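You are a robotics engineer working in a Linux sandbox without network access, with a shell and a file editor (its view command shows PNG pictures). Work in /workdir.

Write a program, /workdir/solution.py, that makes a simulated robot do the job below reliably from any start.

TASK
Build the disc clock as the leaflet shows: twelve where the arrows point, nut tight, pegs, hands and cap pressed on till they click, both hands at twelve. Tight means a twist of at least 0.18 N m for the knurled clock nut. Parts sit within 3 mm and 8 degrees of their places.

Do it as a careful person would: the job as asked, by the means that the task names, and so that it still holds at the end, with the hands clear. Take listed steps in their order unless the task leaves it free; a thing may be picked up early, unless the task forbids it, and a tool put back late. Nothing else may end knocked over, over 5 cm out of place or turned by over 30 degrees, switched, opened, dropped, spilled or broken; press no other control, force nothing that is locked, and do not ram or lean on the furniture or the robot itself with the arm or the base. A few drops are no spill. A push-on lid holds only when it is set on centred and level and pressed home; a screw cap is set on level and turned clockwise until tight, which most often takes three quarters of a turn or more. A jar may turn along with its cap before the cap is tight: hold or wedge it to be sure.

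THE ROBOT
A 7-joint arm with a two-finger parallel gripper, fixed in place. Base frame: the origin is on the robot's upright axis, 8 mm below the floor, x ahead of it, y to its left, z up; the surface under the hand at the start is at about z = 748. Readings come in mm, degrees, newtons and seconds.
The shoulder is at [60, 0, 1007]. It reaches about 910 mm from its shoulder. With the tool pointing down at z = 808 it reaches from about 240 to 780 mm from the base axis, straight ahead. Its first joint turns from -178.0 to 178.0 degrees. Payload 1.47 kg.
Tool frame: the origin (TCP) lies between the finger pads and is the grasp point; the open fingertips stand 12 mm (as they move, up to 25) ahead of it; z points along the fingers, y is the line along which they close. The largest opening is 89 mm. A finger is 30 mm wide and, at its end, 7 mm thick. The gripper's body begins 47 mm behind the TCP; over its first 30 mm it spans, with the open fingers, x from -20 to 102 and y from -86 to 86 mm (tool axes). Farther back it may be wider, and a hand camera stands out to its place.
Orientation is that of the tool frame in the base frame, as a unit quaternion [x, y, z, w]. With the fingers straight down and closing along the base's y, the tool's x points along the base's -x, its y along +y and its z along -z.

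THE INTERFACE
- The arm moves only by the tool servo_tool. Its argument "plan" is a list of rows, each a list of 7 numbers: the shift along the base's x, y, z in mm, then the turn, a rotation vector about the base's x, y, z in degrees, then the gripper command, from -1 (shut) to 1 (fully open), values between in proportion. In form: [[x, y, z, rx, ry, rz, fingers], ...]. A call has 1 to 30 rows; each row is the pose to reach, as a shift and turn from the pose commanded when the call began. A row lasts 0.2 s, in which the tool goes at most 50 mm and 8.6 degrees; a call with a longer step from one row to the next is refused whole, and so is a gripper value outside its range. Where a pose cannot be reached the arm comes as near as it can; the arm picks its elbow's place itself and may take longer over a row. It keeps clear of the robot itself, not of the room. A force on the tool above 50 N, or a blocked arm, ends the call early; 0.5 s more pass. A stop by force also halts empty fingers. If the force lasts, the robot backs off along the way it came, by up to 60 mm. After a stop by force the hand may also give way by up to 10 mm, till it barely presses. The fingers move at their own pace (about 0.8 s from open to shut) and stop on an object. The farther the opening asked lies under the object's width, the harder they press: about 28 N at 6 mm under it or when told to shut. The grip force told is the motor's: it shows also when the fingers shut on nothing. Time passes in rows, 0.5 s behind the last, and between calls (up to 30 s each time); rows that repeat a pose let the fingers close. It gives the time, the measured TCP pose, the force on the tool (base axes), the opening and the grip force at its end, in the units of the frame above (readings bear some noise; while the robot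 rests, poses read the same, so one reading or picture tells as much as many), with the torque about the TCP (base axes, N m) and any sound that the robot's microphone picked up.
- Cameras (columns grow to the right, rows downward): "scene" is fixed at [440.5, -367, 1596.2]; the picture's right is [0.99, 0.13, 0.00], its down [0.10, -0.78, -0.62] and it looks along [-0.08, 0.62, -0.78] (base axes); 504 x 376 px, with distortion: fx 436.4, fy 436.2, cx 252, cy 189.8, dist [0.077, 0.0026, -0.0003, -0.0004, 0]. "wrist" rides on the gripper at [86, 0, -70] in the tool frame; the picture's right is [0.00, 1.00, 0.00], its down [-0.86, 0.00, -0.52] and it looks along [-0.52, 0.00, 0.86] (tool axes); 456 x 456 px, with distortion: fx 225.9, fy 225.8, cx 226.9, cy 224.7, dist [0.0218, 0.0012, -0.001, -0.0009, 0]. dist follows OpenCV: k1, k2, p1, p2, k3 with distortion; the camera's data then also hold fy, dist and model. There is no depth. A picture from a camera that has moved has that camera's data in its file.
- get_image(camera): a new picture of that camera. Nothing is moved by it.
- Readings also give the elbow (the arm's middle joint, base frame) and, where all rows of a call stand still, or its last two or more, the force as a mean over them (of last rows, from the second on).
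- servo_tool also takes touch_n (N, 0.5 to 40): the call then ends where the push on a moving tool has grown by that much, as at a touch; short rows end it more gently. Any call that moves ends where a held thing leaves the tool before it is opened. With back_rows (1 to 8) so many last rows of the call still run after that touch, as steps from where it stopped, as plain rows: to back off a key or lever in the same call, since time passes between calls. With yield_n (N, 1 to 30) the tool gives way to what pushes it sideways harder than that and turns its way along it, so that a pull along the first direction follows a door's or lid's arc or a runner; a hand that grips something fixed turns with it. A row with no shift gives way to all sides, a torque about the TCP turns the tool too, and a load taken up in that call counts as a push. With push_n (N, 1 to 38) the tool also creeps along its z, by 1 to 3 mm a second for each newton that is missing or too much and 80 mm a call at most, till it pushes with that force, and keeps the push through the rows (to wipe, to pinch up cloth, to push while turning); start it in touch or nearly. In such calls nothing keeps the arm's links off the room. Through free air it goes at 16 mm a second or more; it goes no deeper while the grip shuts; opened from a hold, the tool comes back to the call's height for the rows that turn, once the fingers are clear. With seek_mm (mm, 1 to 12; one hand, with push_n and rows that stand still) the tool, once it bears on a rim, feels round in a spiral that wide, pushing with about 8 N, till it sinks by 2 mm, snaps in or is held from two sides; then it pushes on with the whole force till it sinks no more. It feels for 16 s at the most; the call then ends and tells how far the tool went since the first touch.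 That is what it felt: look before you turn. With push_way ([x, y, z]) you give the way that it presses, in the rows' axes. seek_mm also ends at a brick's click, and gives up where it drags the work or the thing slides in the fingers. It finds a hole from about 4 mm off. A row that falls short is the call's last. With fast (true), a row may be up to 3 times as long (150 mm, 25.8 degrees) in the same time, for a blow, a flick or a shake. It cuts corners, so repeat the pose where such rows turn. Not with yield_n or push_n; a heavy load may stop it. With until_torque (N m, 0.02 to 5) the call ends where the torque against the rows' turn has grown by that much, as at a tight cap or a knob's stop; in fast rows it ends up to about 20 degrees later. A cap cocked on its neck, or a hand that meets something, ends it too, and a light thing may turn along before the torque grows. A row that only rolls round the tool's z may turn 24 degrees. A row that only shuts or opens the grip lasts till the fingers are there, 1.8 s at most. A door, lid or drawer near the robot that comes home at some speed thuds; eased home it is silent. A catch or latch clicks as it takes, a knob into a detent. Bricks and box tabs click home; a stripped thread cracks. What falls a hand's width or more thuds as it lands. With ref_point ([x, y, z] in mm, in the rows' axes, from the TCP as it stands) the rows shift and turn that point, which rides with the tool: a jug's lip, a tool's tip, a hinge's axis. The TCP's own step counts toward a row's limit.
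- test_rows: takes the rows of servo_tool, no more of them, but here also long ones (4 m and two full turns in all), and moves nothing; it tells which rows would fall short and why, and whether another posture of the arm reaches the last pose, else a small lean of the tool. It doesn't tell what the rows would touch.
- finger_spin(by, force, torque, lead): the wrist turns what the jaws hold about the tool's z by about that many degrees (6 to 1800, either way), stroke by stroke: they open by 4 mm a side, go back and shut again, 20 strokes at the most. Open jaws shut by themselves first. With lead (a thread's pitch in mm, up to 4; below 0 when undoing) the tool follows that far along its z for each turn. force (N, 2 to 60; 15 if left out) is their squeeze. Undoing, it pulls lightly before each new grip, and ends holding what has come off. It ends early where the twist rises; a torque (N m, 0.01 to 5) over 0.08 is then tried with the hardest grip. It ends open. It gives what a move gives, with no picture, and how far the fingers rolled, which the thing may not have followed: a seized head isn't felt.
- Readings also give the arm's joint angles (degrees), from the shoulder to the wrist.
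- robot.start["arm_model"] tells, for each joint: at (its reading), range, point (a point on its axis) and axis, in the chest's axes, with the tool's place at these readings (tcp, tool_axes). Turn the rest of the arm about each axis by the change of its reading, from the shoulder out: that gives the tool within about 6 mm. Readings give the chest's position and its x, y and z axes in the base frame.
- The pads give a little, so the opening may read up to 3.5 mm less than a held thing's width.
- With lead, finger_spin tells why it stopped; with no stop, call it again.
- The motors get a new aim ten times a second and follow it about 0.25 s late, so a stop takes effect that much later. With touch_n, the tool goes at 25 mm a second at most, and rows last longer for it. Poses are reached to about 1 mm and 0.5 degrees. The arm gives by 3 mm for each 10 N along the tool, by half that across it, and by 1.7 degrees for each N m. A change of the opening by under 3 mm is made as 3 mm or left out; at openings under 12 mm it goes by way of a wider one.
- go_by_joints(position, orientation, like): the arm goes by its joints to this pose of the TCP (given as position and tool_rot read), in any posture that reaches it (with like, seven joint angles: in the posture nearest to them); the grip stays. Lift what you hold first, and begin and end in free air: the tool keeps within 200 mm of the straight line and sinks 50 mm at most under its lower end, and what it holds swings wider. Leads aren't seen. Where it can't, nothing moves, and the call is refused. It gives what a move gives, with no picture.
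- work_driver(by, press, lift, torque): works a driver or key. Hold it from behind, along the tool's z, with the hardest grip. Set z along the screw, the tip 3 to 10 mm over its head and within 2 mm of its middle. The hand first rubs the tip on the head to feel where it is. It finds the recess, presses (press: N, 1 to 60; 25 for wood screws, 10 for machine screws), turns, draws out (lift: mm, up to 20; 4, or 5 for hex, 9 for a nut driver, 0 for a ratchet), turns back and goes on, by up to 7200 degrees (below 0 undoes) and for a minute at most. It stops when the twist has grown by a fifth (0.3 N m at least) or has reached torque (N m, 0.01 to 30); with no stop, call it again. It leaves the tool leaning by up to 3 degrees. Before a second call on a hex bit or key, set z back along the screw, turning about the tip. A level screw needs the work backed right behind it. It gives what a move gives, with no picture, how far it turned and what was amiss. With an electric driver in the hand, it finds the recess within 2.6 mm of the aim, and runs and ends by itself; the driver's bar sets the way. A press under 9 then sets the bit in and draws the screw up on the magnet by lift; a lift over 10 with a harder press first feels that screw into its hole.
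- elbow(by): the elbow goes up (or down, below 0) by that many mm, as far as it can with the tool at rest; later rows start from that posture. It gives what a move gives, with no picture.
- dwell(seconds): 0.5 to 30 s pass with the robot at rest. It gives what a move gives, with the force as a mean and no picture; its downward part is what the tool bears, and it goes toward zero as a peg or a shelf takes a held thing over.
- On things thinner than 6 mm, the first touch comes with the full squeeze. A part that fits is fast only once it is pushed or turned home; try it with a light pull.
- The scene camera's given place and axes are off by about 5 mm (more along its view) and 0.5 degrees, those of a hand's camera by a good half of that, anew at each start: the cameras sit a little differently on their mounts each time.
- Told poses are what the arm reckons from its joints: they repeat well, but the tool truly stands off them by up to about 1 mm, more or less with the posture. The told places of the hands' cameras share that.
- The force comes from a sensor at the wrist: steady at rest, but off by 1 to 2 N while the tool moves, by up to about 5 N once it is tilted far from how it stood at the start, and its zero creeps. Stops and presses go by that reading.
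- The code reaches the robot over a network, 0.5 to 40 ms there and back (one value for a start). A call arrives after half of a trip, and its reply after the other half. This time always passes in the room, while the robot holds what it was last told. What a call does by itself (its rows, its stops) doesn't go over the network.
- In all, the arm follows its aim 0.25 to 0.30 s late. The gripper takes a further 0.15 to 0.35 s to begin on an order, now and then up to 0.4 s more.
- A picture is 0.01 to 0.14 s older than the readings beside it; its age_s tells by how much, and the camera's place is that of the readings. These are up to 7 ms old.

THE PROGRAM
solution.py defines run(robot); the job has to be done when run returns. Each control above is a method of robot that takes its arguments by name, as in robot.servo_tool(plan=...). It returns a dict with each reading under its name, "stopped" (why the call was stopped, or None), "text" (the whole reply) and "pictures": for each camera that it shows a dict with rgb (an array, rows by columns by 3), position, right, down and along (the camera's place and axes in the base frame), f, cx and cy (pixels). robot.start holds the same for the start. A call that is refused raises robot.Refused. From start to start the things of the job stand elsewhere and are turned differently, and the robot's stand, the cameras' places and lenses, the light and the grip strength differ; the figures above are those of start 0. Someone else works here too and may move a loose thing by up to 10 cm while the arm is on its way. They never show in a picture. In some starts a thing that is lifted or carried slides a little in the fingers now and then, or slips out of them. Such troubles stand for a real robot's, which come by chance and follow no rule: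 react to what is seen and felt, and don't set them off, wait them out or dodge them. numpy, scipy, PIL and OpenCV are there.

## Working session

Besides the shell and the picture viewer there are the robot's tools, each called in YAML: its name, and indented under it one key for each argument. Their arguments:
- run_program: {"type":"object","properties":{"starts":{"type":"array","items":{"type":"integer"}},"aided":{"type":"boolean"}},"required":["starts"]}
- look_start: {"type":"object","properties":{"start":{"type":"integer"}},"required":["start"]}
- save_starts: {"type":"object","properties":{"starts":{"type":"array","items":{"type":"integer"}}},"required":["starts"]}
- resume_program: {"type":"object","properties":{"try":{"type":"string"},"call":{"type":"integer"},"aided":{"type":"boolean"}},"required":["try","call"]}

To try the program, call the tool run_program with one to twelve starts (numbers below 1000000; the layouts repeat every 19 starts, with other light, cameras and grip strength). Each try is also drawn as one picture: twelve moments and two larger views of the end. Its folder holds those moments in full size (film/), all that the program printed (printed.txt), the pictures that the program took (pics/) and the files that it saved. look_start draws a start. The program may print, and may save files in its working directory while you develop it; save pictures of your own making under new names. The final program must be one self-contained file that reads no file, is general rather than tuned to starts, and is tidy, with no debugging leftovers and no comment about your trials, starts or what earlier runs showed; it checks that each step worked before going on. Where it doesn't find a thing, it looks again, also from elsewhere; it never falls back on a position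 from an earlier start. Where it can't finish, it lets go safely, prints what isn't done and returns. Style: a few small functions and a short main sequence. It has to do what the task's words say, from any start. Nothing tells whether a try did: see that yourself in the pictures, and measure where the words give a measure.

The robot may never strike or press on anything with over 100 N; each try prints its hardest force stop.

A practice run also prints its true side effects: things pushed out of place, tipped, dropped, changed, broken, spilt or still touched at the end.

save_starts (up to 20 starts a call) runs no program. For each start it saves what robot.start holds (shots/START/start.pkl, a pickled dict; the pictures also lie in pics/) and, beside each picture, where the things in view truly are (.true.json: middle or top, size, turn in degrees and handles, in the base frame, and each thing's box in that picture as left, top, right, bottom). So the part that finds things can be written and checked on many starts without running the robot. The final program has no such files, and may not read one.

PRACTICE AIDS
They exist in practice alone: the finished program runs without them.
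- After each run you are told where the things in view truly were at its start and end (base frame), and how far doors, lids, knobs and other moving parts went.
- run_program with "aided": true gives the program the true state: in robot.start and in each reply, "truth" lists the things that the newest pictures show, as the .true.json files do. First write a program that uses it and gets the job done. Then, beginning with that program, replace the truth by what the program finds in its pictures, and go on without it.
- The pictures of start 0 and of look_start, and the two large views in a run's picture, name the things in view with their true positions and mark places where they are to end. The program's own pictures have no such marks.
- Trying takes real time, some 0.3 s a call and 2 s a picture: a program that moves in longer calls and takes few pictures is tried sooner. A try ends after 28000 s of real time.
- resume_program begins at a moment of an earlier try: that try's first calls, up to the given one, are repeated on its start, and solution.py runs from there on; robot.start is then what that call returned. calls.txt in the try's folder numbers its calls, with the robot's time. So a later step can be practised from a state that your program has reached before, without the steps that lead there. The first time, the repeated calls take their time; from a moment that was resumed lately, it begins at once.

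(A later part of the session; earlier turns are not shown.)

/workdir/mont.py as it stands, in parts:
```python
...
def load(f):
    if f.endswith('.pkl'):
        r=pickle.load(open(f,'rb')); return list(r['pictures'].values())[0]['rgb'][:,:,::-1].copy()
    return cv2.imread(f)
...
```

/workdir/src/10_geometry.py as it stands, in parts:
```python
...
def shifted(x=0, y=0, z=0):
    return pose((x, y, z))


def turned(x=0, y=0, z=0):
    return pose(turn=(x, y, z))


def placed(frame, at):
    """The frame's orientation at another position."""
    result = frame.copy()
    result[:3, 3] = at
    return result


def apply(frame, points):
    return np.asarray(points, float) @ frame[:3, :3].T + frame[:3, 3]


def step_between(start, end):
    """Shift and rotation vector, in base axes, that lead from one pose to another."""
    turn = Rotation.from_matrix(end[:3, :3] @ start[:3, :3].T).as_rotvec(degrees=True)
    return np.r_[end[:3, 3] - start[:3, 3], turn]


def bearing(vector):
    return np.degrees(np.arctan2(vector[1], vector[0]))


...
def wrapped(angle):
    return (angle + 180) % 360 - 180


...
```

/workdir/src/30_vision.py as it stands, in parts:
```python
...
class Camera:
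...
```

```bash
cd /workdir && cat src/30_vision.py t_common.py t_survey.py
```

```text
# ---------------------------------------------------------------- seeing

@dataclass
class Camera:
    mount: np.ndarray       # the true camera frame within the told one
    wood: np.ndarray        # the chroma that the kit's wood has in this light


class View:
    """A wrist picture, with where it was taken from."""

    def __init__(self, camera, picture, fingers=()):
        self.camera, self.lens = camera, picture
        self.rgb = cv2.GaussianBlur(picture["rgb"].astype(np.float32), (0, 0), 0.7)
        self.told = pose(picture["position"])
        self.told[:3, :3] = np.transpose([picture["right"], picture["down"], picture["along"]])
        self.chroma = -np.diff(np.log(self.rgb + 4))
        self.maps = {}
        self.open = np.pad(np.ones(np.subtract(self.rgb.shape[:2], 6), np.float32), 3)
        for finger in fingers:
            outline = cv2.convexHull(self.pixels(finger).astype(np.int32))
            cv2.fillConvexPoly(self.open, outline, 0)

    @property
    def frame(self):
        return self.told @ self.camera.mount

    def pixels(self, points):
        lens, local = self.lens, apply(inv(self.frame), points)
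        x, y = np.moveaxis(local[..., :2] / np.maximum(local[..., 2:], 10), -1, 0)
        k1, k2, p1, p2, k3 = lens["dist"]
        r = np.minimum(x * x + y * y, 4)
        gain = 1 + r * (k1 + r * (k2 + r * k3))
        return np.stack([lens["f"] * (x * gain + 2 * p1 * x * y + p2 * (r + 2 * x * x)) + lens["cx"],
                         lens["fy"] * (y * gain + 2 * p2 * x * y + p1 * (r + 2 * y * y)) + lens["cy"]], -1)

    def likeness(self, colour):
        """A map from -1 to 1 that is positive where the picture has that colour."""
        if colour not in self.maps:
            self.maps[colour] = np.clip(self.measure(colour), -1, 1).astype(np.float32)
        return self.maps[colour]

    def measure(self, colour):
        if colour in ("dark", "light"):
            kind = cv2.MORPH_BLACKHAT if colour == "dark" else cv2.MORPH_TOPHAT
            return cv2.morphologyEx(np.log(self.rgb[..., 1] + 4), kind, np.ones((23, 23))) / 0.2 - 2
        red, yellow = np.moveaxis(self.chroma - self.camera.wood, -1, 0)
        ruddy = red - 0.6 * yellow      # zero for wood and for grey things, lit or shaded
        if colour == "brown":
            other = ndimage.binary_opening((ruddy > 0.42) | (yellow < -0.5), iterations=2)
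            return np.where(ndimage.binary_dilation(other, iterations=4), -1, (ruddy - 0.085) / 0.07)
        return {"red": (ruddy - 0.38) / 0.2,
                "green": np.minimum(-ruddy - 0.2, -red - 0.25) / 0.15,
                "blue": (-yellow - 0.48) / 0.12,
                "brass": (yellow - 0.3) / 0.15,
                "wood": np.minimum(yellow + 0.15, 0.2 - abs(ruddy)) / 0.1}[colour]

    def shows(self, colour, points):
        """The likeness at these points in space; 0 where they are out of sight."""
        return sample(self.likeness(colour) * self.open, self.pixels(points))


def sample(image, pixels):
    grid = pixels.astype(np.float32)
    if grid.ndim == 2:
        return cv2.remap(image, grid[None], None, cv2.INTER_LINEAR)[0]
    return cv2.remap(image, grid, None, cv2.INTER_LINEAR)


def level_grid(centre, half, pitch):
    steps = np.arange(-half, half + pitch / 2, pitch)
    return lattice(steps, steps, 0).reshape(len(steps), -1, 3) + centre


def outline(shape, where, view):
    """Points in space on the shape's silhouette, and its outward normals in the picture."""
    hulls = []
    for piece in shape.pieces:
        corners = apply(where, piece)
        pixels = view.pixels(corners)
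        order = cv2.convexHull(pixels.astype(np.float32), returnPoints=False)[:, 0]
        order = np.r_[order, order[0]]
        edges = np.diff(pixels[order], axis=0)
        lengths = norm(edges, axis=1) + 1e-9
        normals = edges[:, ::-1] * [1, -1] / lengths[:, None]
        run = np.r_[0, np.cumsum(lengths)]
        marks = np.arange(0, run[-1], max(2, run[-1] / 150))
        points = np.transpose([np.interp(marks, run, axis) for axis in corners[order].T])
        hulls.append((points, normals[np.searchsorted(run, marks, "right") - 1],
                      normals, (normals * pixels[order[:-1]]).sum(1)))
    points, normals = (np.vstack([hull[k] for hull in hulls]) for k in (0, 1))
    just_outside = view.pixels(points) + normals
    keep = sample(view.open, just_outside) > 0.99
    for _, _, sides, offsets in hulls:
        keep &= (just_outside @ sides.T - offsets).max(1) > 0
    return points[keep], normals[keep]


def edge_offsets(view, colour, pixels, normals, reach):
    """How far along each normal the colour ends, in pixels, and how clearly it does."""
    steps = np.arange(-reach - 2, reach + 2.1, 0.5)
    profile = sample(view.likeness(colour), pixels[:, None] + steps[:, None] * normals[:, None])
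    total = np.cumsum(profile, 1)
    clarity = np.clip(np.minimum(total.max(1), total.max(1) - total[:, -1]) / 2, 0, 1)
    rough = steps[total.argmax(1)] + 0.25
    across = rough[:, None] + np.arange(-2.25, 2.3, 0.5)
    colours = sample(view.rgb, pixels[:, None] + across[..., None] * normals[:, None])
    contrast = colours[:, :1] - colours[:, -1:]
    cover = ((colours - colours[:, -1:]) * contrast).sum(2) / ((contrast ** 2).sum(2) + 1e-6)
    return rough + np.clip(np.clip(cover, 0, 1).sum(1) / 2 - 2.5, -1, 1), clarity


def edge_equations(shape, where, view, reach, visible):
    """Silhouette points, how fast each crosses its edge as it moves, its offset and its clarity."""
    points, normals = outline(shape, where, view)
    if visible:
        keep = visible(points, view.frame[:3, 3])
        points, normals = points[keep], normals[keep]
    if not len(points):
        return points, points, np.zeros(0), np.zeros(0)
    pixels = view.pixels(points[:, None] + np.vstack([np.zeros(3), 0.1 * np.eye(3)]))
    slopes = ((pixels[:, 1:] - pixels[:, :1]) * normals[:, None]).sum(2) / 0.1
    return (points, slopes) + edge_offsets(view, shape.colour, pixels[:, 0], normals, reach)


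def motion_rows(frame, points, slopes):
    """How the edges move with a small shift and turn along the frame's axes."""
    slopes = slopes @ frame[:3, :3]
    return np.c_[slopes, np.radians(np.cross(apply(inv(frame), points), slopes))]


def fit(shape, where, views, loose, reaches=(6, 4, 3, 2, 2), axes=np.eye(4), visible=None, calibrate=False):
    """Moves a shape till its silhouette lies on the pictures' edges; gives the pose and the share that does.

    loose tells how far the first guess may be off along and about the axes. With calibrate, the camera's
    seat on its mount is solved for as well.
    """
    stiffness = 1 / np.maximum(np.r_[loose, np.multiply(calibrate, [4, 4, 4, 0.5, 0.5, 0.5])], 1e-4) ** 2
    moved, match = np.zeros(12), 0
    for reach in reaches:
        pivot = placed(axes, apply(where, shape.middle))
        found = [edge_equations(shape, where, view, reach, visible) for view in views]
        rows = np.vstack([np.c_[motion_rows(pivot, *edges[:2]), -motion_rows(view.frame, *edges[:2])]
                          for view, edges in zip(views, found)])
        offsets, clarity = (np.concatenate([edges[k] for edges in found]) for k in (2, 3))
        if len(offsets) < 8:
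            return where, 0
        change = np.zeros(12)
        for scale in (reach, reach / 2, reach / 4):
            weighted = rows.T * clarity / (1 + ((offsets - rows @ change) / scale) ** 2)
            change = np.linalg.solve(weighted @ rows + np.diag(stiffness), weighted @ offsets - stiffness * moved)
        moved += change
        where = pivot @ pose(change[:3], change[3:6]) @ inv(pivot) @ where
        if calibrate:
            views[0].camera.mount = views[0].camera.mount @ pose(change[6:9], change[9:])
        match = np.mean(clarity * np.exp(-(offsets - rows @ change) ** 2))
    return where, match


def patches(mask, grid):
    """The connected patches of a mask over a level grid, each as its points."""
    labels, _ = ndimage.label(mask)
    return [grid[window][labels[window] == k + 1] for k, window in enumerate(ndimage.find_objects(labels))]


def wooden_things(views, centre):
    """Middle, sides (the shorter first) and the shorter side's bearing of every large wooden patch."""
    grid = level_grid(centre, 800, 2)
    for view in views:
        wood = ndimage.binary_opening(view.shows("wood", grid) > 0, iterations=2)
        for patch in patches(wood, grid):
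            middle, sides, angle = cv2.minAreaRect(patch[:, :2].astype(np.float32))
            if min(sides) > 80:
                yield np.r_[middle, centre[2]], np.sort(sides), angle + 90 * (sides[0] > sides[1]), view


def best_fit(shape, guesses, views, loose, reaches):
    fits = [fit(shape, guess, views, loose, reaches) for guess in guesses]
    return max(fits, key=lambda result: result[1], default=(None, 0))


def toward_twelve(face, views):
    """Turns the face's frame so that x points at the widest of its four numerals."""
    def ink(frame, patch):
        return np.mean([np.maximum(view.shows("dark", apply(frame, patch)), 0) for view in views])

    frames = [face @ turned(z=angle) for angle in range(0, 360, 30)]
    numeral = lattice(range(46, 66), range(-10, 11), FACE.height)
    first = max(range(3), key=lambda k: sum(ink(frame, numeral) for frame in frames[k::3]))
    return max(frames[first::3], key=lambda frame: ink(frame, lattice(range(42, 70), range(-15, 16), FACE.height)))


import glob,pickle,time,sys
for f in sorted(glob.glob('src/*.py')): exec(compile(open(f).read(),f,'exec'))
np.set_printoptions(suppress=True,linewidth=200,precision=2)
CAL=pickle.load(open('cal0.pkl','rb'))
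def replies(s,pat=''): return [pickle.load(open(f,'rb')) for f in sorted(glob.glob(f'data/{s}/*{pat}.pkl'))]
TC=np.eye(4); TC[:3,:3]=np.array([[0,1,0],[-.8559,0,-.5171],[-.5171,0,.8559]]).T; TC[:3,3]=[86,-.6,-70.1]
def mkview(cam,p,w=89):
    v=View(cam,p); T=v.told@inv(TC); tip=np.sqrt(55**2-(w/2-9)**2)-30
    return View(cam,p,[apply(T,np.vstack([lattice([-16,16],[s*w/2,s*(w/2+7)],tip),lattice([-16,16],[s*w/2,s*(w/2+45)],-45)])) for s in (-1,1)]+[apply(T,lattice([-20,24],[-60,60],[-47,-70]))])
def views(cam,s,pat=''): return [mkview(cam,r['pictures']['wrist']) for r in replies(s,pat)]
def kitframe(s): x=CAL[s]; return pose(x[:3]-[0,0,40],(0,0,x[3]))
def truth(s):
    T={}
    for r in replies(s):
        for t in r['truth']: T[(t['name'],tuple(t['centre']))]=t
    return list(T.values())
def draw(view,items,centre=None,half=40,sc=3,colour=None):
    im=view.lens['rgb'][:,:,::-1] if colour is None else np.dstack([(view.likeness(colour)*127+128).astype('u1')]*3)
    im=cv2.resize(im,None,fx=sc,fy=sc,interpolation=cv2.INTER_CUBIC)
    for sh,T in items:
        for u in view.pixels(outline(sh,T,view)[0]): cv2.circle(im,tuple(int(round(a)) for a in (u+.5)*sc-.5),0 if sc<3 else 1,(255,255,0),-1)
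    if centre is None: return im
    u=np.clip(view.pixels(centre),0,455)*sc; return cv2.getRectSubPix(im,(int(2*half*sc),)*2,(int(u[0]),int(u[1])))
def sheet(ims,cols,f='v/a.png'):
    ims=ims+[0*ims[0]]*(-len(ims)%cols); cv2.imwrite(f,np.vstack([np.hstack(ims[i:i+cols]) for i in range(0,len(ims),cols)]))
exec(open('t_common.py').read())
out={}
for s in map(int,sys.argv[1:]):
    t=time.time(); cam=Camera(np.eye(4),np.array([.13,.25])); V=views(cam,s,'survey'); K=inv(kitframe(s))
    W=list(wooden_things(V,np.array([400,50,760.])))
    c=[best_fit(DIAL,[pose(m,(0,0,a)) for a in (0,10,20)],[v],[20,20,30,0,0,10],(8,6,4,3,2)) for m,sd,a,v in W if abs(sd-205).max()<30]
    face,m0=max(c,key=lambda r:r[1])
    F=views(cam,s,'face')
    face,m1=fit(DIAL,face,F+V,[20,20,30,0,0,10],(12,10,8,5,3,2,2),calibrate=True); face=toward_twelve(face,F)
    cam.wood=np.median([np.median(sample(v.chroma,v.pixels(apply(face,lattice(range(-60,61,3),range(-60,61,3),15)))),0) for v in F],0)
    z=face[2,3]-25; V=views(cam,s,'survey')
    W=list(wooden_things(V,np.array([400,50,z+12])))
    Z=views(cam,s,'zone')+views(cam,s,'tray'); J=views(cam,s,'jig')
    o=f'{s} {m0:.2f} {m1:.2f} {(K@face)[:3,3]} {bearing((K@face)[:,0]):.1f} mount {step_between(np.eye(4),cam.mount)-CAL[s][5:]}\n  '; res={}
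    for sh in (JIG,PEG_BOARD,TRAY):
        size=np.ptp(sh.corners,axis=0)[:2]
        T,m=best_fit(sh,[pose([*m[:2],z],(0,0,a)) for m,sd,a,v in W if abs(sd-size).max()<28],V,[20,20,0,0,0,10],(8,5,3,2))
        if T is None: o+=f' NO {sh.name}'; continue
        T,m2=fit(sh,T,Z+J,[5,5,2,0,0,3])
        if sh is JIG: T,m2=best_fit(ARROWS,[T@turned(z=a) for a in (0,90,180,270)],J,[3,3,3,0,0,2],(5,3,2,2))
        o+=f' {sh.name} {m:.2f} {m2:.2f} {(K@T)[:3,3]} {bearing((K@T)[:,0]):.1f}'; res[sh.name]=T
    print(o,round(time.time()-t,1)); out[s]=(cam.mount,cam.wood,face,res)
    pickle.dump(out[s],open(f'data/sv{s}.pk','wb'))
```

```bash
cd /workdir && cat dev/base.py dev/kin.py dev/e3.py; cat mont.py
```

```text
import numpy as np, cv2, pickle, time
from scipy.spatial.transform import Rotation as Rot
UP=np.array([0,0,1.])
def rz(a): return Rot.from_euler('z',a,degrees=True)
def ry(a): return Rot.from_euler('y',a,degrees=True)
def rx(a): return Rot.from_euler('x',a,degrees=True)
DOWN=Rot.from_quat([0,1,0,0])
def aim(yaw,pitch=0): return rz(yaw)*ry(-pitch)*DOWN
class Arm:
    def __init__(s,robot):
        s.robot=robot; s.r=robot.start; s.p=np.array(s.r['position'],float); s.R=Rot.from_quat(s.r['tool_rot']); s.w=s.r['width']; s.n=0
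    def g(s,w): return float(np.clip(w/89*2-1,-1,1))
    def move(s,p=None,R=None,w=None,step=45,turn=8,hold=0,show=False,**kw):
        p=s.p if p is None else np.array(p,float); R=s.R if R is None else R
        if w is not None: s.w=w
        while True:
            d=p-s.p; v=(R*s.R.inv()).as_rotvec(degrees=True)
            n=max(1,int(np.ceil(max(np.linalg.norm(d)/step,np.linalg.norm(v)/turn))))
            m=min(n,30-hold)
            rows=[[*(d*k/n),*(v*k/n),s.g(s.w)] for k in range(1,m+1)]
            rows+= [rows[-1]]*hold
            s.r=s.robot.servo_tool(plan=[[float(x) for x in r] for r in rows],**kw)
            s.p=s.p+d*m/n; s.R=Rot.from_rotvec(v*m/n,degrees=True)*s.R
            if show or s.r['stopped']: print('>>',np.round(p,1),kw,s.txt())
            if s.r['stopped'] or 'push_n' in kw:
                s.sync(); return s.r
            if m==n: return s.r
    def txt(s): return ' | '.join(l for l in s.r['text'].split('\n') if not l.startswith(('chest','elbow','truth')))
    def sync(s): s.p=np.array(s.r['position'],float); s.R=Rot.from_quat(s.r['tool_rot'])
    def snap(s,name='',cam='wrist'):
        r=s.robot.get_image(camera=cam); s.n+=1
        pickle.dump(r,open(f'im_{s.n:03d}_{name}.pkl','wb')); return r
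from scipy.optimize import least_squares
class Kin:
    def __init__(s,start):
        m=start['arm_model']; s.at=np.array(m['at']); s.lim=np.array(m['range']); c=np.array(start['chest position'])
        s.P=np.array(m['point']+[m['tcp']])+c; s.A=np.array(m['axis']); s.A/=np.linalg.norm(s.A,axis=1)[:,None]; s.T=Rot.from_matrix(np.array(m['tool_axes']).T).as_matrix()
    def fk(s,q):
        Rs=Rot.from_rotvec(s.A*(q-s.at)[:,None],degrees=True).as_matrix(); R=np.eye(3); P=[s.P[0]]; A=[]
        for i in range(7):
            A.append(R@s.A[i]); R=R@Rs[i]; P.append(P[-1]+R@(s.P[i+1]-s.P[i]))
        return np.array(P),np.array(A),R@s.T
    def ik(s,p,R,q,margin=8,it=80):
        q=np.array(q,float); M=R.as_matrix(); lo,hi=s.lim[:,0]+margin,s.lim[:,1]-margin
        for k in range(it):
            P,A,T=s.fk(q)
            e=np.r_[(p-P[7])/300,Rot.from_matrix(M@T.T).as_rotvec()]
            J=np.vstack([np.cross(A,P[7]-P[:7]).T/300,A.T])
            Ji=J.T@np.linalg.inv(J@J.T+1e-3*np.eye(6))
            g=np.zeros(7)
            if k<it-15:
                g[2]=-np.radians(q[2])*.5
                g+=np.radians(np.clip(q,lo+20,hi-20)-q)
            d=Ji@e+g-Ji@(J@g)
            q=np.clip(q+np.degrees(d/max(1,np.abs(d).max()/.4)),lo,hi)
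        return q if np.linalg.norm(e)<2e-3 else None
    def solve(s,p,R):
        w=p-R.apply([0,0,250])-s.P[0]; az=np.degrees(np.arctan2(w[1],w[0])); out=[]
        for q5,q6 in [(0,50),(0,-40),(70,70),(-70,70)]:
            q=np.array([az,10,0,125,q5,q6,0.])
            v=s.fk(q)[2].T@R.as_matrix(); q[6]=np.degrees(np.arctan2(v[1,0]-v[0,1],v[0,0]+v[1,1]))
            q=s.ik(p,R,q)
            if q is not None: out.append(q)
        return out
def jump(a,K,p,R,q=None):
    if q is None: q=K.solve(np.array(p),R)[0]
    a.r=a.robot.go_by_joints(position=[float(x) for x in p],orientation=R.as_quat().tolist(),like=q.tolist()); print('jump',np.round(q),a.txt())
    a.p=np.array(p,float); a.R=R
CAM=np.array([86,0,-70.])
def tool(yaw,tilt=0): return rz(yaw)*ry(-tilt)*rx(180)   # camera toward yaw; tilt>0 swings the fingers toward yaw
def azim(p): return np.degrees(np.arctan2(p[1],p[0]-60))
def view(t,dist,yaw,tilt=0,off=20):
    R=tool(yaw,tilt); d=np.array([-np.sin(np.radians(off)),0,np.cos(np.radians(off))])
    return t-R.apply(CAM+d*dist),R
def run(robot):
    a=Arm(robot); K=Kin(robot.start)
    T=robot.start['truth']
    f=[t for t in T if t['name']=='clock face'][0]
    F=rz(f['yaw']); O=np.array([*f['centre'][:2],f['foot_top_z'][0]-25]); Y=f['yaw']+90
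    W=lambda x,y,z: O+F.apply([x,y,z])
    for k,az in enumerate([-25,15,55]):
        p=np.array([60,0,1130])+rz(az).apply([360,0,0]); R=tool(az,25)
        if k==0: a.r=robot.go_by_joints(position=p.tolist(),orientation=R.as_quat().tolist(),like=K.solve(p,R)[0].tolist()); a.p,a.R=p,R
        a.move(p,R,hold=2); a.snap('survey')
    c=W(0,0,40)
    for dy,tilt,d in [(-120,0,210),(-40,0,210),(40,0,210),(120,0,210),(90,30,220),(0,-15,220),(0,40,220)]:
        a.move(*view(c,d,azim(c)+dy,tilt),hold=2); a.snap('face')
    c=W(250,0,45)
    for dy in [0,90]:
        a.move(*view(c,180,azim(c)+dy,0,30),hold=2); a.snap('jig')
    for x,y in [(330,-100),(400,50),(620,50),(600,-110)]:
        c=W(x,y,0); a.move(*view(c,270,azim(c),22,22),hold=2); a.snap('zone')
    c=W(500,85,10)
    for dy in [-90,0,90]:
        a.move(*view(c,180,Y+dy,0,28),hold=2); a.snap('tray')
    c=W(520,100,10); a.move(*view(c,125,Y+110,0,25),hold=2); a.snap('close')
    a.move(a.p+[0,0,70])
    L=[t for t in T if 'peg' in t['name'] and t['tilt']>0]; L=L[:1]+L[-2:]
    for t in L:
        c=np.array(t['centre'])
        for dy in [60,-60]:
            a.move(*view(c,175,azim(c)+dy,0,32),hold=2); a.snap('peg')
import sys,cv2,numpy as np,pickle
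def load(f):
    if f.endswith('.pkl'):
        r=pickle.load(open(f,'rb')); return list(r['pictures'].values())[0]['rgb'][:,:,::-1].copy()
    return cv2.imread(f)
out,cols,sc=sys.argv[1],int(sys.argv[2]),float(sys.argv[3])
fs=sys.argv[4:]; crop=None
if ',' in fs[0]: crop=list(map(int,fs[0].split(','))); fs=fs[1:]
ims=[]
for f in fs:
    im=load(f)
    if crop: im=im[crop[1]:crop[3],crop[0]:crop[2]]
    im=cv2.resize(im,None,fx=sc,fy=sc,interpolation=cv2.INTER_CUBIC if sc>=1 else cv2.INTER_AREA)
    cv2.putText(im,f.split('/')[-1][:-4],(2,12),0,.45,(0,255,255),1); ims.append(im)
h=max(i.shape[0] for i in ims); w=max(i.shape[1] for i in ims)
rows=-(-len(ims)//cols); M=np.zeros((rows*h,cols*w,3),np.uint8)
for k,i in enumerate(ims): M[k//cols*h:k//cols*h+i.shape[0],k%cols*w:k%cols*w+i.shape[1]]=i
cv2.imwrite(out,M)
```

View /workdir/start0/pics/000_scene.png

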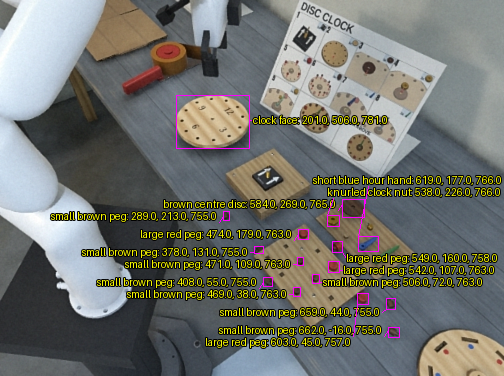

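```bash
cd /workdir && ls data/1 && python mont.py v/a.png 3 1.2 data/1/im_002* data/1/im_010* data/1/im_011* data/1/im_014* data/1/im_018* data/1/im_020* && python -c "
import pickle
r=pickle.load(open('shots/0/start.pkl','rb'))
print(r.keys()); print(r['arm_model']); print(r['text'])
import json
T=json.load(open('shots/0/pics/000_scene.true.json')); print(T if isinstance(T,dict) else T[:3])
"
```

```text
calls.txt
film
film.png
im_001_survey.pkl
im_002_survey.pkl
im_003_survey.pkl
im_004_face.pkl
im_005_face.pkl
im_006_face.pkl
im_007_face.pkl
im_008_face.pkl
im_009_face.pkl
im_010_face.pkl
im_011_jig.pkl
im_012_jig.pkl
im_013_zone.pkl
im_014_zone.pkl
im_015_zone.pkl
im_016_zone.pkl
im_017_tray.pkl
im_018_tray.pkl
im_019_tray.pkl
im_020_close.pkl
im_021_peg.pkl
im_022_peg.pkl
im_023_peg.pkl
im_024_peg.pkl
im_025_peg.pkl
im_026_peg.pkl
pics
printed.txt
solution.py
dict_keys(['stopped', 'text', 'time', 'position', 'tool_rot', 'wrist_force', 'wrist_torque', 'width', 'gripper_force', 'joint angles', 'elbow', 'chest position', 'chest axes', 'pictures', 'arm_model'])
{'at': [63.23, -7.54, 0.98, 109.45, 0.15, 78.12, -115.85], 'range': [[-175.0, 175.0], [-116.0, 118.0], [-175.0, 175.0], [-3.0, 181.0], [-175.0, 175.0], [-95.0, 178.0], [-175.0, 175.0]], 'point': [[60.0, 0.0, 0.0], [60.0, 0.0, 0.0], [42.7, -34.3, 290.5], [65.3, 12.5, 297.4], [218.1, 328.6, 302.5], [218.1, 328.6, 302.5], [251.2, 397.0, 205.5]], 'axis': [[0.0, 0.0, 1.0], [-0.8928, 0.4504, 0.0], [-0.0591, -0.1172, 0.9913], [-0.9003, 0.4352, -0.0022], [0.4263, 0.8807, -0.2064], [-0.9001, 0.4357, 0.0004], [-0.0006, -0.0003, -1.0]], 'slides': [False, False, False, False, False, False, False], 'tcp': [251.1, 397.0, 55.7], 'tool_axes': [[-1.0, -0.0004, 0.0006], [-0.0004, 1.0, -0.0003], [-0.0006, -0.0003, -1.0]]}
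time: 0.0
position: [251.3, 397.2, 1062.6]
tool_rot: [0.0, 1.0, 0.0, 0.0]
wrist_force: [0.0, 0.0, 0.0]
wrist_torque: [0.0, 0.0, 0.0]
width: 88.8
gripper_force: 0.1
joint angles: [63.2, -7.5, 1.0, 109.5, 0.2, 78.1, -115.9]
elbow: [64.9, 12.8, 1303.9]
chest position: [0.1, -0.0, 1006.9]
chest axes: [[1.0, 0.0, 0.0], [0.0, 1.0, 0.0], [0.0, 0.0, 1.0]]
{'time_s': 0.0, 'things': [{'name': 'clock face', 'centre': [201.0, 506.0, 781.0], 'size': [200.0, 200.0, 15.0], 'yaw': -47.0, 'tilt': 0, 'foot_top_z': [773.0, 788.0], 'box': [176, 95, 249, 148]}, {'name': 'brown centre disc', 'centre': [584.0, 269.0, 765.0], 'size': [50.0, 50.0, 6.0], 'yaw': -47.0, 'tilt': 0, 'foot_top_z': [762.0, 768.0], 'box': [342, 199, 364, 217]}, {'name': 'small brown peg', 'centre': [289.0, 213.0, 755.0], 'size': [14.0, 14.0, 18.0], 'yaw': -179.0, 'tilt': 90, 'foot_top_z': [748.0, 762.0], 'box': [223, 211, 229, 220]}, {'name': 'small brown peg', 'centre': [408.0, 55.0, 755.0], 'size': [14.0, 14.0, 18.0], 'yaw': -122.0, 'tilt': 90, 'foot_top_z': [748.0, 762.0], 'box': [263, 277, 272, 286]}, {'name': 'small brown peg', 'centre': [469.0, 38.0, 763.0], 'size': [14.0, 14.0, 18.0], 'yaw': -47.0, 'tilt': 0, 'foot_top_z': [754.0, 772.0], 'box': [293, 287, 300, 296]}, {'name': 'small brown peg', 'centre': [662.0, -16.0, 755.0], 'size': [14.0, 14.0, 18.0], 'yaw': -26.0, 'tilt': 90, 'foot_top_z': [748.0, 762.0], 'box': [388, 327, 399, 337]}, {'name': 'small brown peg', 'centre': [378.0, 131.0, 755.0], 'size': [14.0, 14.0, 18.0], 'yaw': 135.0, 'tilt': 90, 'foot_top_z': [747.0, 763.0], 'box': [254, 246, 263, 253]}, {'name': 'small brown peg', 'centre': [471.0, 109.0, 763.0], 'size': [14.0, 14.0, 18.0], 'yaw': -47.0, 'tilt': 0, 'foot_top_z': [754.0, 772.0], 'box': [297, 257, 303, 265]}, {'name': 'small brown peg', 'centre':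 [506.0, 72.0, 763.0], 'size': [14.0, 14.0, 18.0], 'yaw': -47.0, 'tilt': 0, 'foot_top_z': [754.0, 772.0], 'box': [312, 274, 319, 283]}, {'name': 'small brown peg', 'centre': [659.0, 44.0, 755.0], 'size': [14.0, 14.0, 18.0], 'yaw': 107.0, 'tilt': 90, 'foot_top_z': [748.0, 762.0], 'box': [386, 298, 395, 309]}, {'name': 'large red peg', 'centre': [474.0, 179.0, 763.0], 'size': [20.0, 20.0, 18.0], 'yaw': -47.0, 'tilt': 0, 'foot_top_z': [754.0, 772.0], 'box': [298, 229, 308, 239]}, {'name': 'large red peg', 'centre': [549.0, 160.0, 758.0], 'size': [20.0, 20.0, 18.0], 'yaw': -48.0, 'tilt': 90, 'foot_top_z': [746.0, 770.0], 'box': [332, 241, 342, 252]}, {'name': 'large red peg', 'centre': [542.0, 107.0, 763.0], 'size': [20.0, 20.0, 18.0], 'yaw': -47.0, 'tilt': 0, 'foot_top_z': [754.0, 772.0], 'box': [328, 261, 339, 272]}, {'name': 'large red peg', 'centre': [603.0, 45.0, 757.0], 'size': [20.0, 20.0, 18.0], 'yaw': -176.0, 'tilt': 0, 'foot_top_z': [748.0, 767.0], 'box': [357, 293, 368, 304]}, {'name': 'knurled clock nut', 'centre': [538.0, 226.0, 766.0], 'size': [26.0, 26.0, 8.0], 'yaw': -47.0, 'tilt': 0, 'foot_top_z': [762.0, 770.0], 'box': [327, 215, 339, 226]}, {'name': 'short blue hour hand', 'centre': [619.0, 177.0, 766.0], 'size': [16.0, 56.0, 7.0], 'yaw': -47.0, 'tilt': 0, 'foot_top_z': [762.0, 769.0], 'box': [358, 236, 378, 251]}]}
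```

View /workdir/v/a.png

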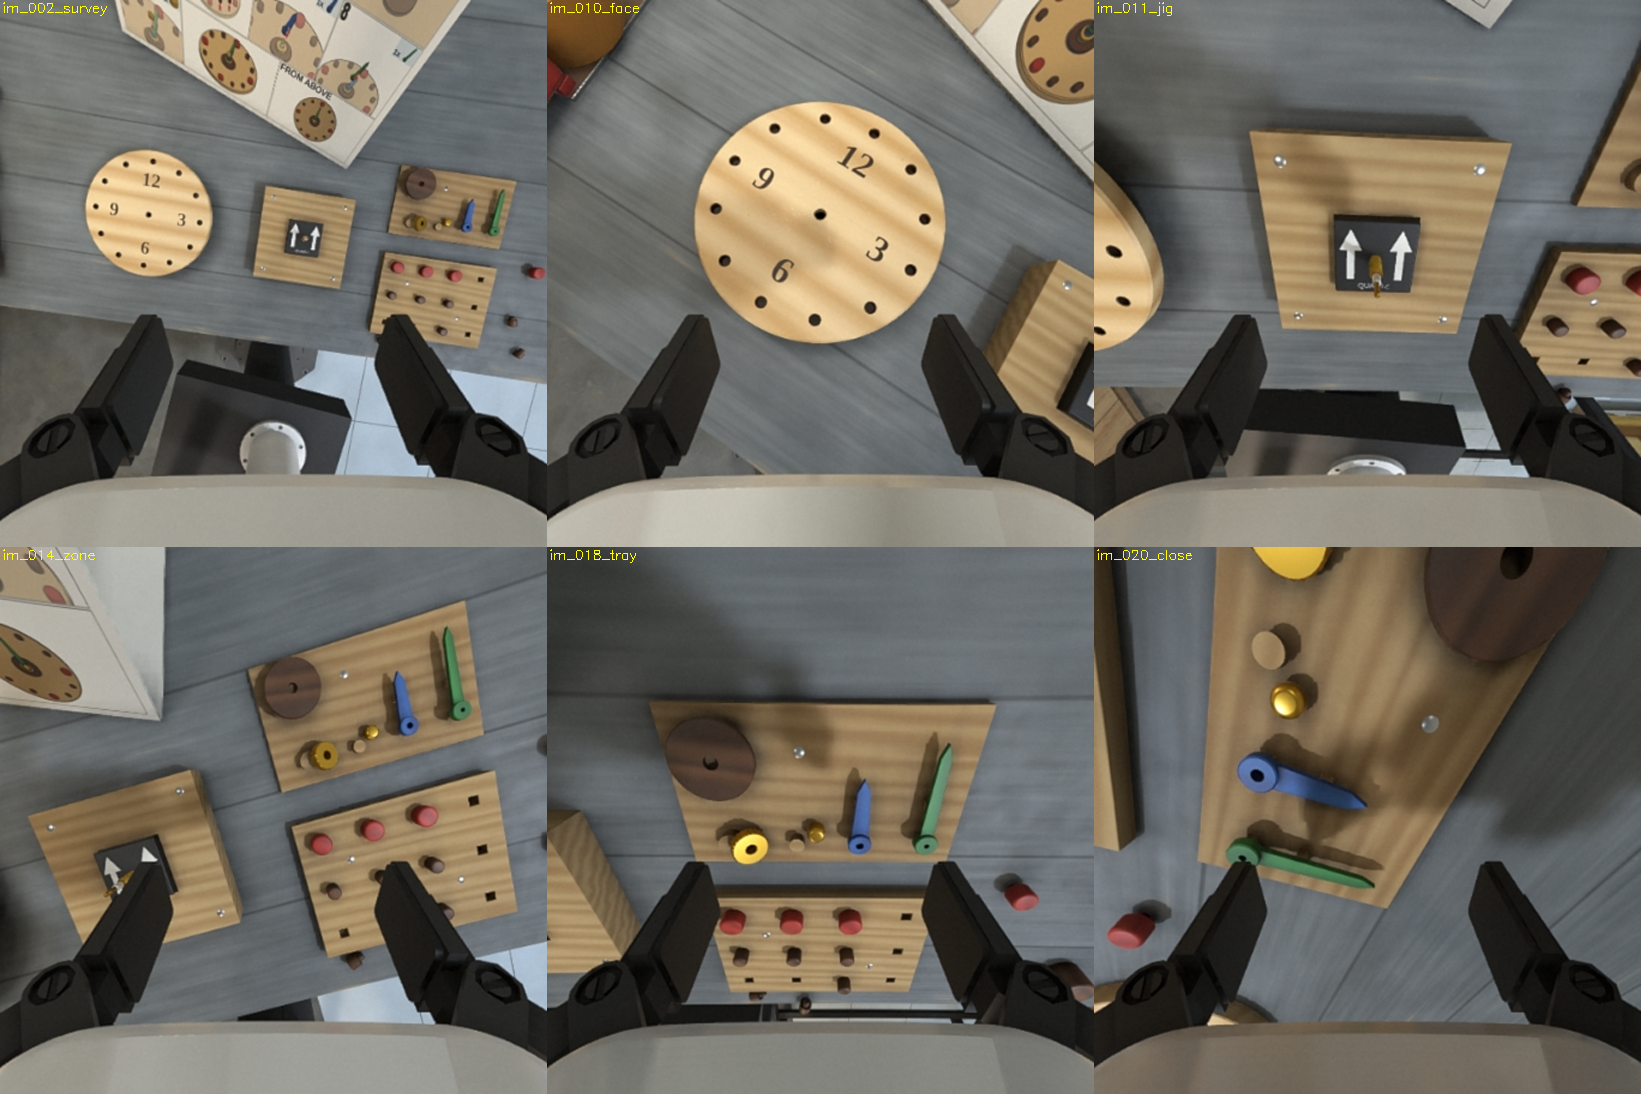

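```bash
cd /workdir && cat > src/40_arm.py <<'EOF'
# ---------------------------------------------------------------- the arm

WIDEST = 89


def tip_of(opening):
    """How far the fingertips stand ahead of the TCP."""
    return np.sqrt(55 ** 2 - (opening / 2 - 9) ** 2) - 30


def pointing(yaw, lean=0):
    """Fingers down, the camera on the side given by yaw; lean swings the fingers toward that side."""
    return turned(z=yaw) @ turned(y=-lean) @ turned(x=180)


class Arm:
    def __init__(self, robot):
        self.robot, self.reading, self.opening = robot, robot.start, WIDEST
        self.model = {key: np.array(value) for key, value in robot.start["arm_model"].items()}
        points = np.vstack([self.model["point"], self.model["tcp"]]) + robot.start["chest position"]
        self.shoulder, self.links = points[0], np.diff(points, axis=0)

    @property
    def pose(self):
        return pose(self.reading["position"], Rotation.from_quat(self.reading["tool_rot"]).as_rotvec(degrees=True))

    @property
    def joints(self):
        return np.array(self.reading["joint angles"])

    def chain(self, joints):
        """The joints' places and axes, and the tool's pose."""
        turn, points, axes = np.eye(3), [self.shoulder], []
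        for axis, link, angle in zip(self.model["axis"], self.links, np.radians(joints - self.model["at"])):
            axes.append(turn @ axis)
            turn = turn @ cv2.Rodrigues(axis * angle)[0]
            points.append(points[-1] + turn @ link)
        tool = pose(points.pop())
        tool[:3, :3] = turn @ self.model["tool_axes"].T
        return np.array(points), np.array(axes), tool

    def solve(self, target, joints):
        """A posture near the given one that reaches the target with the elbow up, or None."""
        low, high = (self.model["range"] + [10, -10]).T
        for attempt in range(40):
            points, axes, tool = self.chain(joints)
            error = np.r_[(target - tool)[:3, 3] / 300, cv2.Rodrigues(target[:3, :3] @ tool[:3, :3].T)[0][:, 0]]
            slopes = np.vstack([np.cross(axes, tool[:3, 3] - points).T / 300, axes.T])
            slopes[:, 2] = 0
            if norm(error) < 0.002 and attempt:
                return joints
            step = np.degrees(slopes.T @ np.linalg.solve(slopes @ slopes.T + 0.001 * np.eye(6), error))
            joints = np.clip(joints + step / max(1, abs(step).max() / 25), low, high)
            joints[2] = 0
        return None

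    def postures(self, target):
        """All the postures found for a pose, the handiest first."""
        found = []
        for fifth, sixth in ((0, 50), (0, -40), (70, 70), (-70, 70)):
            guess = np.array([bearing(apply(target, [0, 0, -250]) - self.shoulder), 10, 0, 125, fifth, sixth, 0])
            rest = inv(self.chain(guess)[2]) @ target
            guess[6] = bearing([rest[0, 0] + rest[1, 1], rest[1, 0] - rest[0, 1]])
            found.append(self.solve(target, guess))
        return sorted((joints for joints in found if joints is not None), key=lambda joints: norm(joints[4:] - [0, 60, 0]))

    def call(self, control, **arguments):
        self.reading = getattr(self.robot, control)(**arguments)
        return self.reading

    def move(self, *targets, opening=None, step=45, rest=0, **options):
        """Goes straight through the targets; the jaws go along to the opening, or to one for each target."""
        start = self.pose
        path = [(start, self.opening)]
        for target, width in zip(targets, np.broadcast_to(self.opening if opening is None else opening, len(targets))):
            origin, before = path[-1]
            way = step_between(origin, target)
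            count = int(max(norm(way[:3]) / step, norm(way[3:]) / 8)) + 1
            path += [(placed(turned(*way[3:] * share) @ origin, origin[:3, 3] + way[:3] * share),
                      before + (width - before) * share) for share in np.arange(1, count + 1) / count]
        path = path[1:] + path[-1:] * rest
        for first in range(0, len(path), 22):
            batch = path[first:first + 22]
            plan = [[*step_between(start, target).tolist(), float(2 * width / WIDEST - 1)] for target, width in batch]
            start, self.opening = batch[-1]
            if self.call("servo_tool", plan=plan, **options)["stopped"]:
                break
        return self.reading

    def jump(self, target, joints):
        self.call("go_by_joints", position=target[:3, 3].tolist(), like=joints.tolist(),
                  orientation=Rotation.from_matrix(target[:3, :3]).as_quat().tolist())

    def grip(self, opening):
        self.opening = opening
        return self.call("servo_tool", plan=[[0] * 6 + [float(2 * opening / WIDEST - 1)]] * 3)["width"]


EOF
cat > dev/spy.py <<'EOF'
import pickle, time, base64, traceback
np.set_printoptions(suppress=True,linewidth=200,precision=1)
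LOG=open('log.txt','w')
def log(*a): print(*a,file=LOG,flush=True)
class Spy:
    SKIP=('time','position','tool_rot','wrist_','width','gripper_force','joint','elbow','chest','truth','mean force')
    def __init__(s,robot): s.r=robot; s.start=robot.start; s.Refused=robot.Refused; s.n=0; s.K=np.eye(4); s.last=robot.start
    def __getattr__(s,name):
        def f(**kw):
            s.n+=1
            a={k:(len(v) if k=='plan' else np.round(v,1).tolist() if k in('push_way','like') else v) for k,v in kw.items() if k not in('position','orientation')}
            try: r=getattr(s.r,name)(**kw)
            except s.Refused as e: log(f'#{s.n}',name,a,'REFUSED',e); raise
            if name=='get_image':
                r['reading']={k:v for k,v in s.last.items() if k not in('pictures','truth')}; pickle.dump(r,open(f'im_{s.n:04d}.pkl','wb')); log(f'#{s.n} image')
            elif 'position' in r:
                s.last=r
                log(f'#{s.n}',name[:5],a or '',f"t{r['time']:.0f}",apply(s.K,r['position']),'F',s.K[:3,:3]@r['wrist_force'],'w',r['width'],'q',np.round(r['joint angles']).astype(int),' | '.join(l for l in r['text'].split('\n') if not l.startswith(s.SKIP)))
            else: log(f'#{s.n}',name,r['text'])
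            return r
        return f
EOF
cat > mk.py <<'EOF'
import sys,glob,pickle,base64
# mk.py exp.py : src + spy + survey results + experiment
s=''.join(open(f).read() for f in sorted(glob.glob('src/*.py')))+open('dev/spy.py').read()
SV={}
for k in range(1,20):
    st=pickle.load(open(f'shots/{k}/start.pkl','rb')); SV[tuple(st['position'])]=(k,)+pickle.load(open(f'data/sv{k}.pk','rb'))
s+=f'SV=pickle.loads(base64.b64decode({base64.b64encode(pickle.dumps(SV))!r}))\n'
open('solution.py','w').write(s+''.join(open(f).read() for f in sys.argv[1:]))
EOF
cat > dev/x0.py <<'EOF'
def setup(robot,k=None):
    global R,arm,face,res,KF,cam
    R=Spy(robot); arm=Arm(R)
    k,mount,wood,face,res=SV[tuple(robot.start['position'])] if k is None else [v for v in SV.values() if v[0]==k][0]
    KF=face@shifted(z=-25)@turned(z=-90); R.K=inv(KF); cam=Camera(mount,wood)
def tr(name,camera='scene'):
    r=R.get_image(camera=camera); o=[]
    for t in r['truth']:
        if name in t['name']: log('   ',t['name'],apply(R.K,t['centre']),round(wrapped(t['yaw']-bearing(KF[:,0]))),t['tilt'],np.array(t['foot_top_z'])-KF[2,3]); o.append(t)
    return o
def scoop(F,az,tilt,depth,w,lift):
    """lower pad lies on the bottom edge of F, raised by lift"""
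    return F@turned(z=az)@shifted(100,0,lift)@turned(y=-90-tilt)@shifted(w/2,0,depth-tip_of(w))@turned(z=SIDE)
EOF
cat > dev/x1.py <<'EOF'
def run(robot):
    global SIDE
    setup(robot); az=130
    seat=res['jig']@turned(z=90)@shifted(z=38)
    for SIDE in (90,-90):
        for T in (scoop(face,az,28,15,30,0),scoop(seat,az,0,25,15,60)): log(SIDE,[np.round(q) for q in arm.postures(T)])
    SIDE=90
    pre=shifted(z=120)@scoop(face,az,28,-20,30,0)
    arm.grip(32); arm.jump(pre,arm.postures(pre)[0])
    A=scoop(face,az,28,18,32,-1.5); out=(face@turned(z=az))[:3,0]
    arm.move(pose(out*45)@A,rest=2); tr('face')
    arm.move(A,step=8,rest=2); tr('face')
    arm.move(scoop(face,az,28,25,32,4),scoop(face,az,10,28,20,29),opening=[32,20],step=4,rest=2); tr('face'); tr('face','wrist')
    arm.grip(0); tr('face'); tr('face','wrist')
    arm.move(scoop(face,az,0,28,15,70),step=10,rest=2); tr('face'); tr('face','wrist'); log(R.last['wrist_torque'])
    arm.move(scoop(seat,az,0,28,15,55),step=20,rest=3); tr('face'); tr('face','wrist'); log(apply(R.K,seat[:3,3]))
    arm.move(scoop(seat,az,0,28,15,17),step=3,rest=2,touch_n=3); tr('face'); tr('face','wrist')
EOF
python mk.py dev/x0.py dev/x1.py && cat > /tmp/t.py <<'EOF'
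exec(open('solution.py').read())
class Rb: Refused=Exception
for k in range(1,20):
    Rb.start=pickle.load(open(f'shots/{k}/start.pkl','rb')); setup(Rb); az=130
    seat=res['jig']@turned(z=90)@shifted(z=38)
    print(k,apply(R.K,arm.shoulder),bearing((R.K@seat)[:,0]).round(1),end=' ')
    for SIDE in (90,-90):
        for T in (scoop(face,az,28,15,30,0),scoop(seat,az,0,25,15,20)): print([q.round().astype(int).tolist() for q in arm.postures(T)][:1],end='')
    print()
EOF
time python /tmp/t.py
```

```text
1 [ 265.5 -411.3  263.4] 179.9 [[74, 42, 0, 102, -53, 82, -122]][[-49, 31, 0, 151, 85, 90, -92]][[74, 42, 0, 102, -53, 82, 58]][[-49, 31, 0, 151, 85, 90, 88]]
2 [ 247.9 -357.2  269.8] -180.0 [[74, 38, 0, 110, -49, 81, -117]][[-65, 32, 0, 152, 72, 89, -94]][[74, 38, 0, 110, -49, 81, 63]][[-65, 32, 0, 152, 72, 89, 86]]
3 [ 137.7 -538.3  274.8] 180.0 [[97, 38, 0, 111, -70, 69, -122]][[-1, 45, 0, 119, 89, 90, -74]][[97, 38, 0, 111, -70, 69, 58]][[-1, 45, 0, 119, 89, 90, 106]]
4 [ 249.5 -336.7  276.6] 180.0 [[75, 38, 0, 111, -48, 82, -115]][[-71, 34, 0, 153, 68, 88, -96]][[75, 39, 0, 111, -48, 82, 65]][[-71, 34, 0, 153, 68, 88, 84]]
5 [ 205.5 -528.5  262.2] -180.0 [[103, 43, 0, 101, -63, 75, -127]][[5, 38, 0, 131, 94, 89, -79]][[103, 43, 0, 101, -63, 75, 53]][[5, 38, 0, 131, 94, 89, 101]]
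6 [ 274.3 -440.9  274.5] -180.0 [[116, 46, 0, 96, -54, 82, -124]][[2, 34, 0, 148, 91, 90, -92]][[116, 46, 0, 96, -54, 82, 56]][[2, 34, 0, 148, 91, 90, 88]]
7 [ 249.1 -497.5  262.1] 179.9 [[105, 45, 0, 96, -59, 79, -127]][[2, 34, 0, 140, 95, 89, -84]][[105, 45, 0, 96, -59, 79, 53]][[2, 34, 0, 140, 96, 89, 95]]
8 [ 256.3 -473.9  261.1] 180.0 [[107, 45, 0, 97, -57, 80, -126]][[0, 33, 0, 144, 93, 90, -87]][[107, 44, 0, 97, -57, 80, 54]][[0, 33, 0, 144, 93, 90, 93]]
9 [ 230.7 -477.1  268.2] -180.0 [[102, 42, 0, 102, -59, 77, -124]][[-6, 35, 0, 140, 91, 90, -85]][[102, 42, 0, 102, -59, 77, 56]][[-6, 36, 0, 140, 91, 90, 95]]
10 [ 170. -393.  261.] 180.0 [[68, 29, 0, 124, -57, 75, -115]][[-63, 34, 0, 139, 72, 92, -84]][[68, 29, 0, 124, -57, 75, 65]][[-63, 34, 0, 139, 72, 92, 96]]
11 [ 147.9 -367.7  267.8] -179.9 [[67, 27, 0, 130, -57, 73, -112]][[-71, 37, 0, 136, 67, 93, -83]][[67, 27, 0, 130, -57, 73, 68]][[-71, 37, 0, 136, 67, 93, 97]]
12 [ 245.1 -345.7  259.6] -179.9 [[66, 36, 0, 112, -48, 82, -117]][[-77, 30, 0, 153, 69, 89, -93]][[66, 36, 0, 112, -48, 82, 63]][[-77, 30, 0, 153, 69, 89, 87]]
13 [ 221.3 -535.1  269.8] 180.0 [[92, 46, 0, 96, -63, 76, -128]][[-5, 39, 0, 131, 97, 89, -80]][[92, 46, 0, 96, -63, 76, 52]][[-5, 39, 0, 131, 97, 89, 100]]
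14 [ 224.9 -425.5  275. ] -180.0 [[103, 39, 0, 109, -56, 77, -119]][[-18, 35, 0, 143, 82, 90, -89]][[103, 39, 0, 109, -56, 77, 61]][[-18, 35, 0, 143, 82, 90, 91]]
15 [ 155.  -403.6  258.2] 180.0 [[64, 28, 0, 126, -59, 74, -115]][[-65, 35, 0, 136, 73, 93, -82]][[64, 28, 0, 126, -59, 74, 65]][[-65, 35, 0, 136, 73, 93, 98]]
16 [ 129.8 -515.7  273.3] -179.9 [[91, 36, 0, 116, -70, 69, -120]][[-11, 44, 0, 120, 86, 91, -74]][[91, 36, 0, 116, -70, 69, 60]][[-11, 44, 0, 120, 86, 91, 106]]
17 [ 180.  -395.3  263.3] 179.9 [[63, 31, 0, 122, -57, 75, -116]][[-68, 34, 0, 140, 73, 92, -85]][[63, 31, 0, 122, -57, 75, 64]][[-68, 34, 0, 140, 73, 92, 95]]
18 [ 289.8 -446.4  274. ] 179.9 [[114, 49, 0, 91, -54, 83, -126]][[2, 34, 0, 149, 94, 90, -93]][[114, 49, 0, 91, -54, 83, 54]][[2, 34, 0, 149, 94, 90, 87]]
19 [ 273.  -449.3  268.2] -180.0 [[107, 46, 0, 96, -55, 82, -125]][[-5, 33, 0, 148, 92, 90, -91]][[107, 46, 0, 96, -55, 82, 55]][[-5, 33, 0, 148, 92, 90, 89]]
real	0m0.733s
user	0m0.889s
sys	0m0.020s
```

```bash
cd /workdir && sed -i "s/res\['jig'\]@turned(z=90)/res['jig']/" dev/x1.py /tmp/t.py && sed -i 's/^    SIDE=90/    SIDE=-90/' dev/x1.py && python mk.py dev/x0.py dev/x1.py && sed -i 's/for SIDE in (90,-90)/for SIDE in (-90,)/' /tmp/t.py && python /tmp/t.py
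```

```text
1 [ 265.5 -411.3  263.4] 89.9 [[74, 42, 0, 102, -53, 82, 58]][[62, 35, 0, 138, -74, 92, 84]]
2 [ 247.9 -357.2  269.8] 90.0 [[74, 38, 0, 110, -49, 81, 63]][[65, 34, 0, 145, -67, 90, 89]]
3 [ 137.7 -538.3  274.8] 90.0 [[97, 38, 0, 111, -70, 69, 58]][[75, 38, 0, 135, -105, 88, 83]]
4 [ 249.5 -336.7  276.6] 90.0 [[75, 39, 0, 111, -48, 82, 65]][[67, 35, 0, 146, -64, 90, 91]]
5 [ 205.5 -528.5  262.2] 90.0 [[103, 43, 0, 101, -63, 75, 53]][[85, 38, 0, 132, -95, 89, 79]]
6 [ 274.3 -440.9  274.5] 90.0 [[116, 46, 0, 96, -54, 82, 56]][[104, 39, 0, 133, -77, 92, 82]]
7 [ 249.1 -497.5  262.1] 89.9 [[105, 45, 0, 96, -59, 79, 53]][[90, 38, 0, 131, -87, 91, 79]]
8 [ 256.3 -473.9  261.1] 90.0 [[107, 44, 0, 97, -57, 80, 54]][[93, 37, 0, 133, -83, 91, 80]]
9 [ 230.7 -477.1  268.2] 90.0 [[102, 42, 0, 102, -59, 77, 56]][[87, 37, 0, 135, -86, 90, 82]]
10 [ 170. -393.  261.] 90.0 [[68, 29, 0, 124, -57, 75, 65]][[51, 30, 0, 153, -83, 90, 93]]
11 [ 147.9 -367.7  267.8] 90.1 [[67, 27, 0, 130, -57, 73, 68]][[49, 31, 0, 157, -83, 89, 98]]
12 [ 245.1 -345.7  259.6] 90.1 [[66, 36, 0, 112, -48, 82, 63]][[58, 31, 0, 147, -66, 90, 89]]
13 [ 221.3 -535.1  269.8] 90.0 [[92, 46, 0, 96, -63, 76, 52]][[75, 40, 0, 128, -94, 89, 78]]
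14 [ 224.9 -425.5  275. ] 90.0 [[103, 39, 0, 109, -56, 77, 61]][[89, 36, 0, 141, -81, 90, 87]]
15 [ 155.  -403.6  258.2] 90.0 [[64, 28, 0, 126, -59, 74, 65]][[45, 29, 0, 154, -88, 90, 93]]
16 [ 129.8 -515.7  273.3] 90.1 [[91, 36, 0, 116, -70, 69, 60]][[69, 36, 0, 139, -105, 89, 86]]
17 [ 180.  -395.3  263.3] 89.9 [[63, 31, 0, 122, -57, 75, 64]][[47, 31, 0, 151, -82, 90, 92]]
18 [ 289.8 -446.4  274. ] 89.9 [[114, 49, 0, 91, -54, 83, 54]][[102, 40, 0, 130, -76, 92, 80]]
19 [ 273.  -449.3  268.2] 90.0 [[107, 46, 0, 96, -55, 82, 55]][[95, 38, 0, 133, -78, 92, 81]]
```

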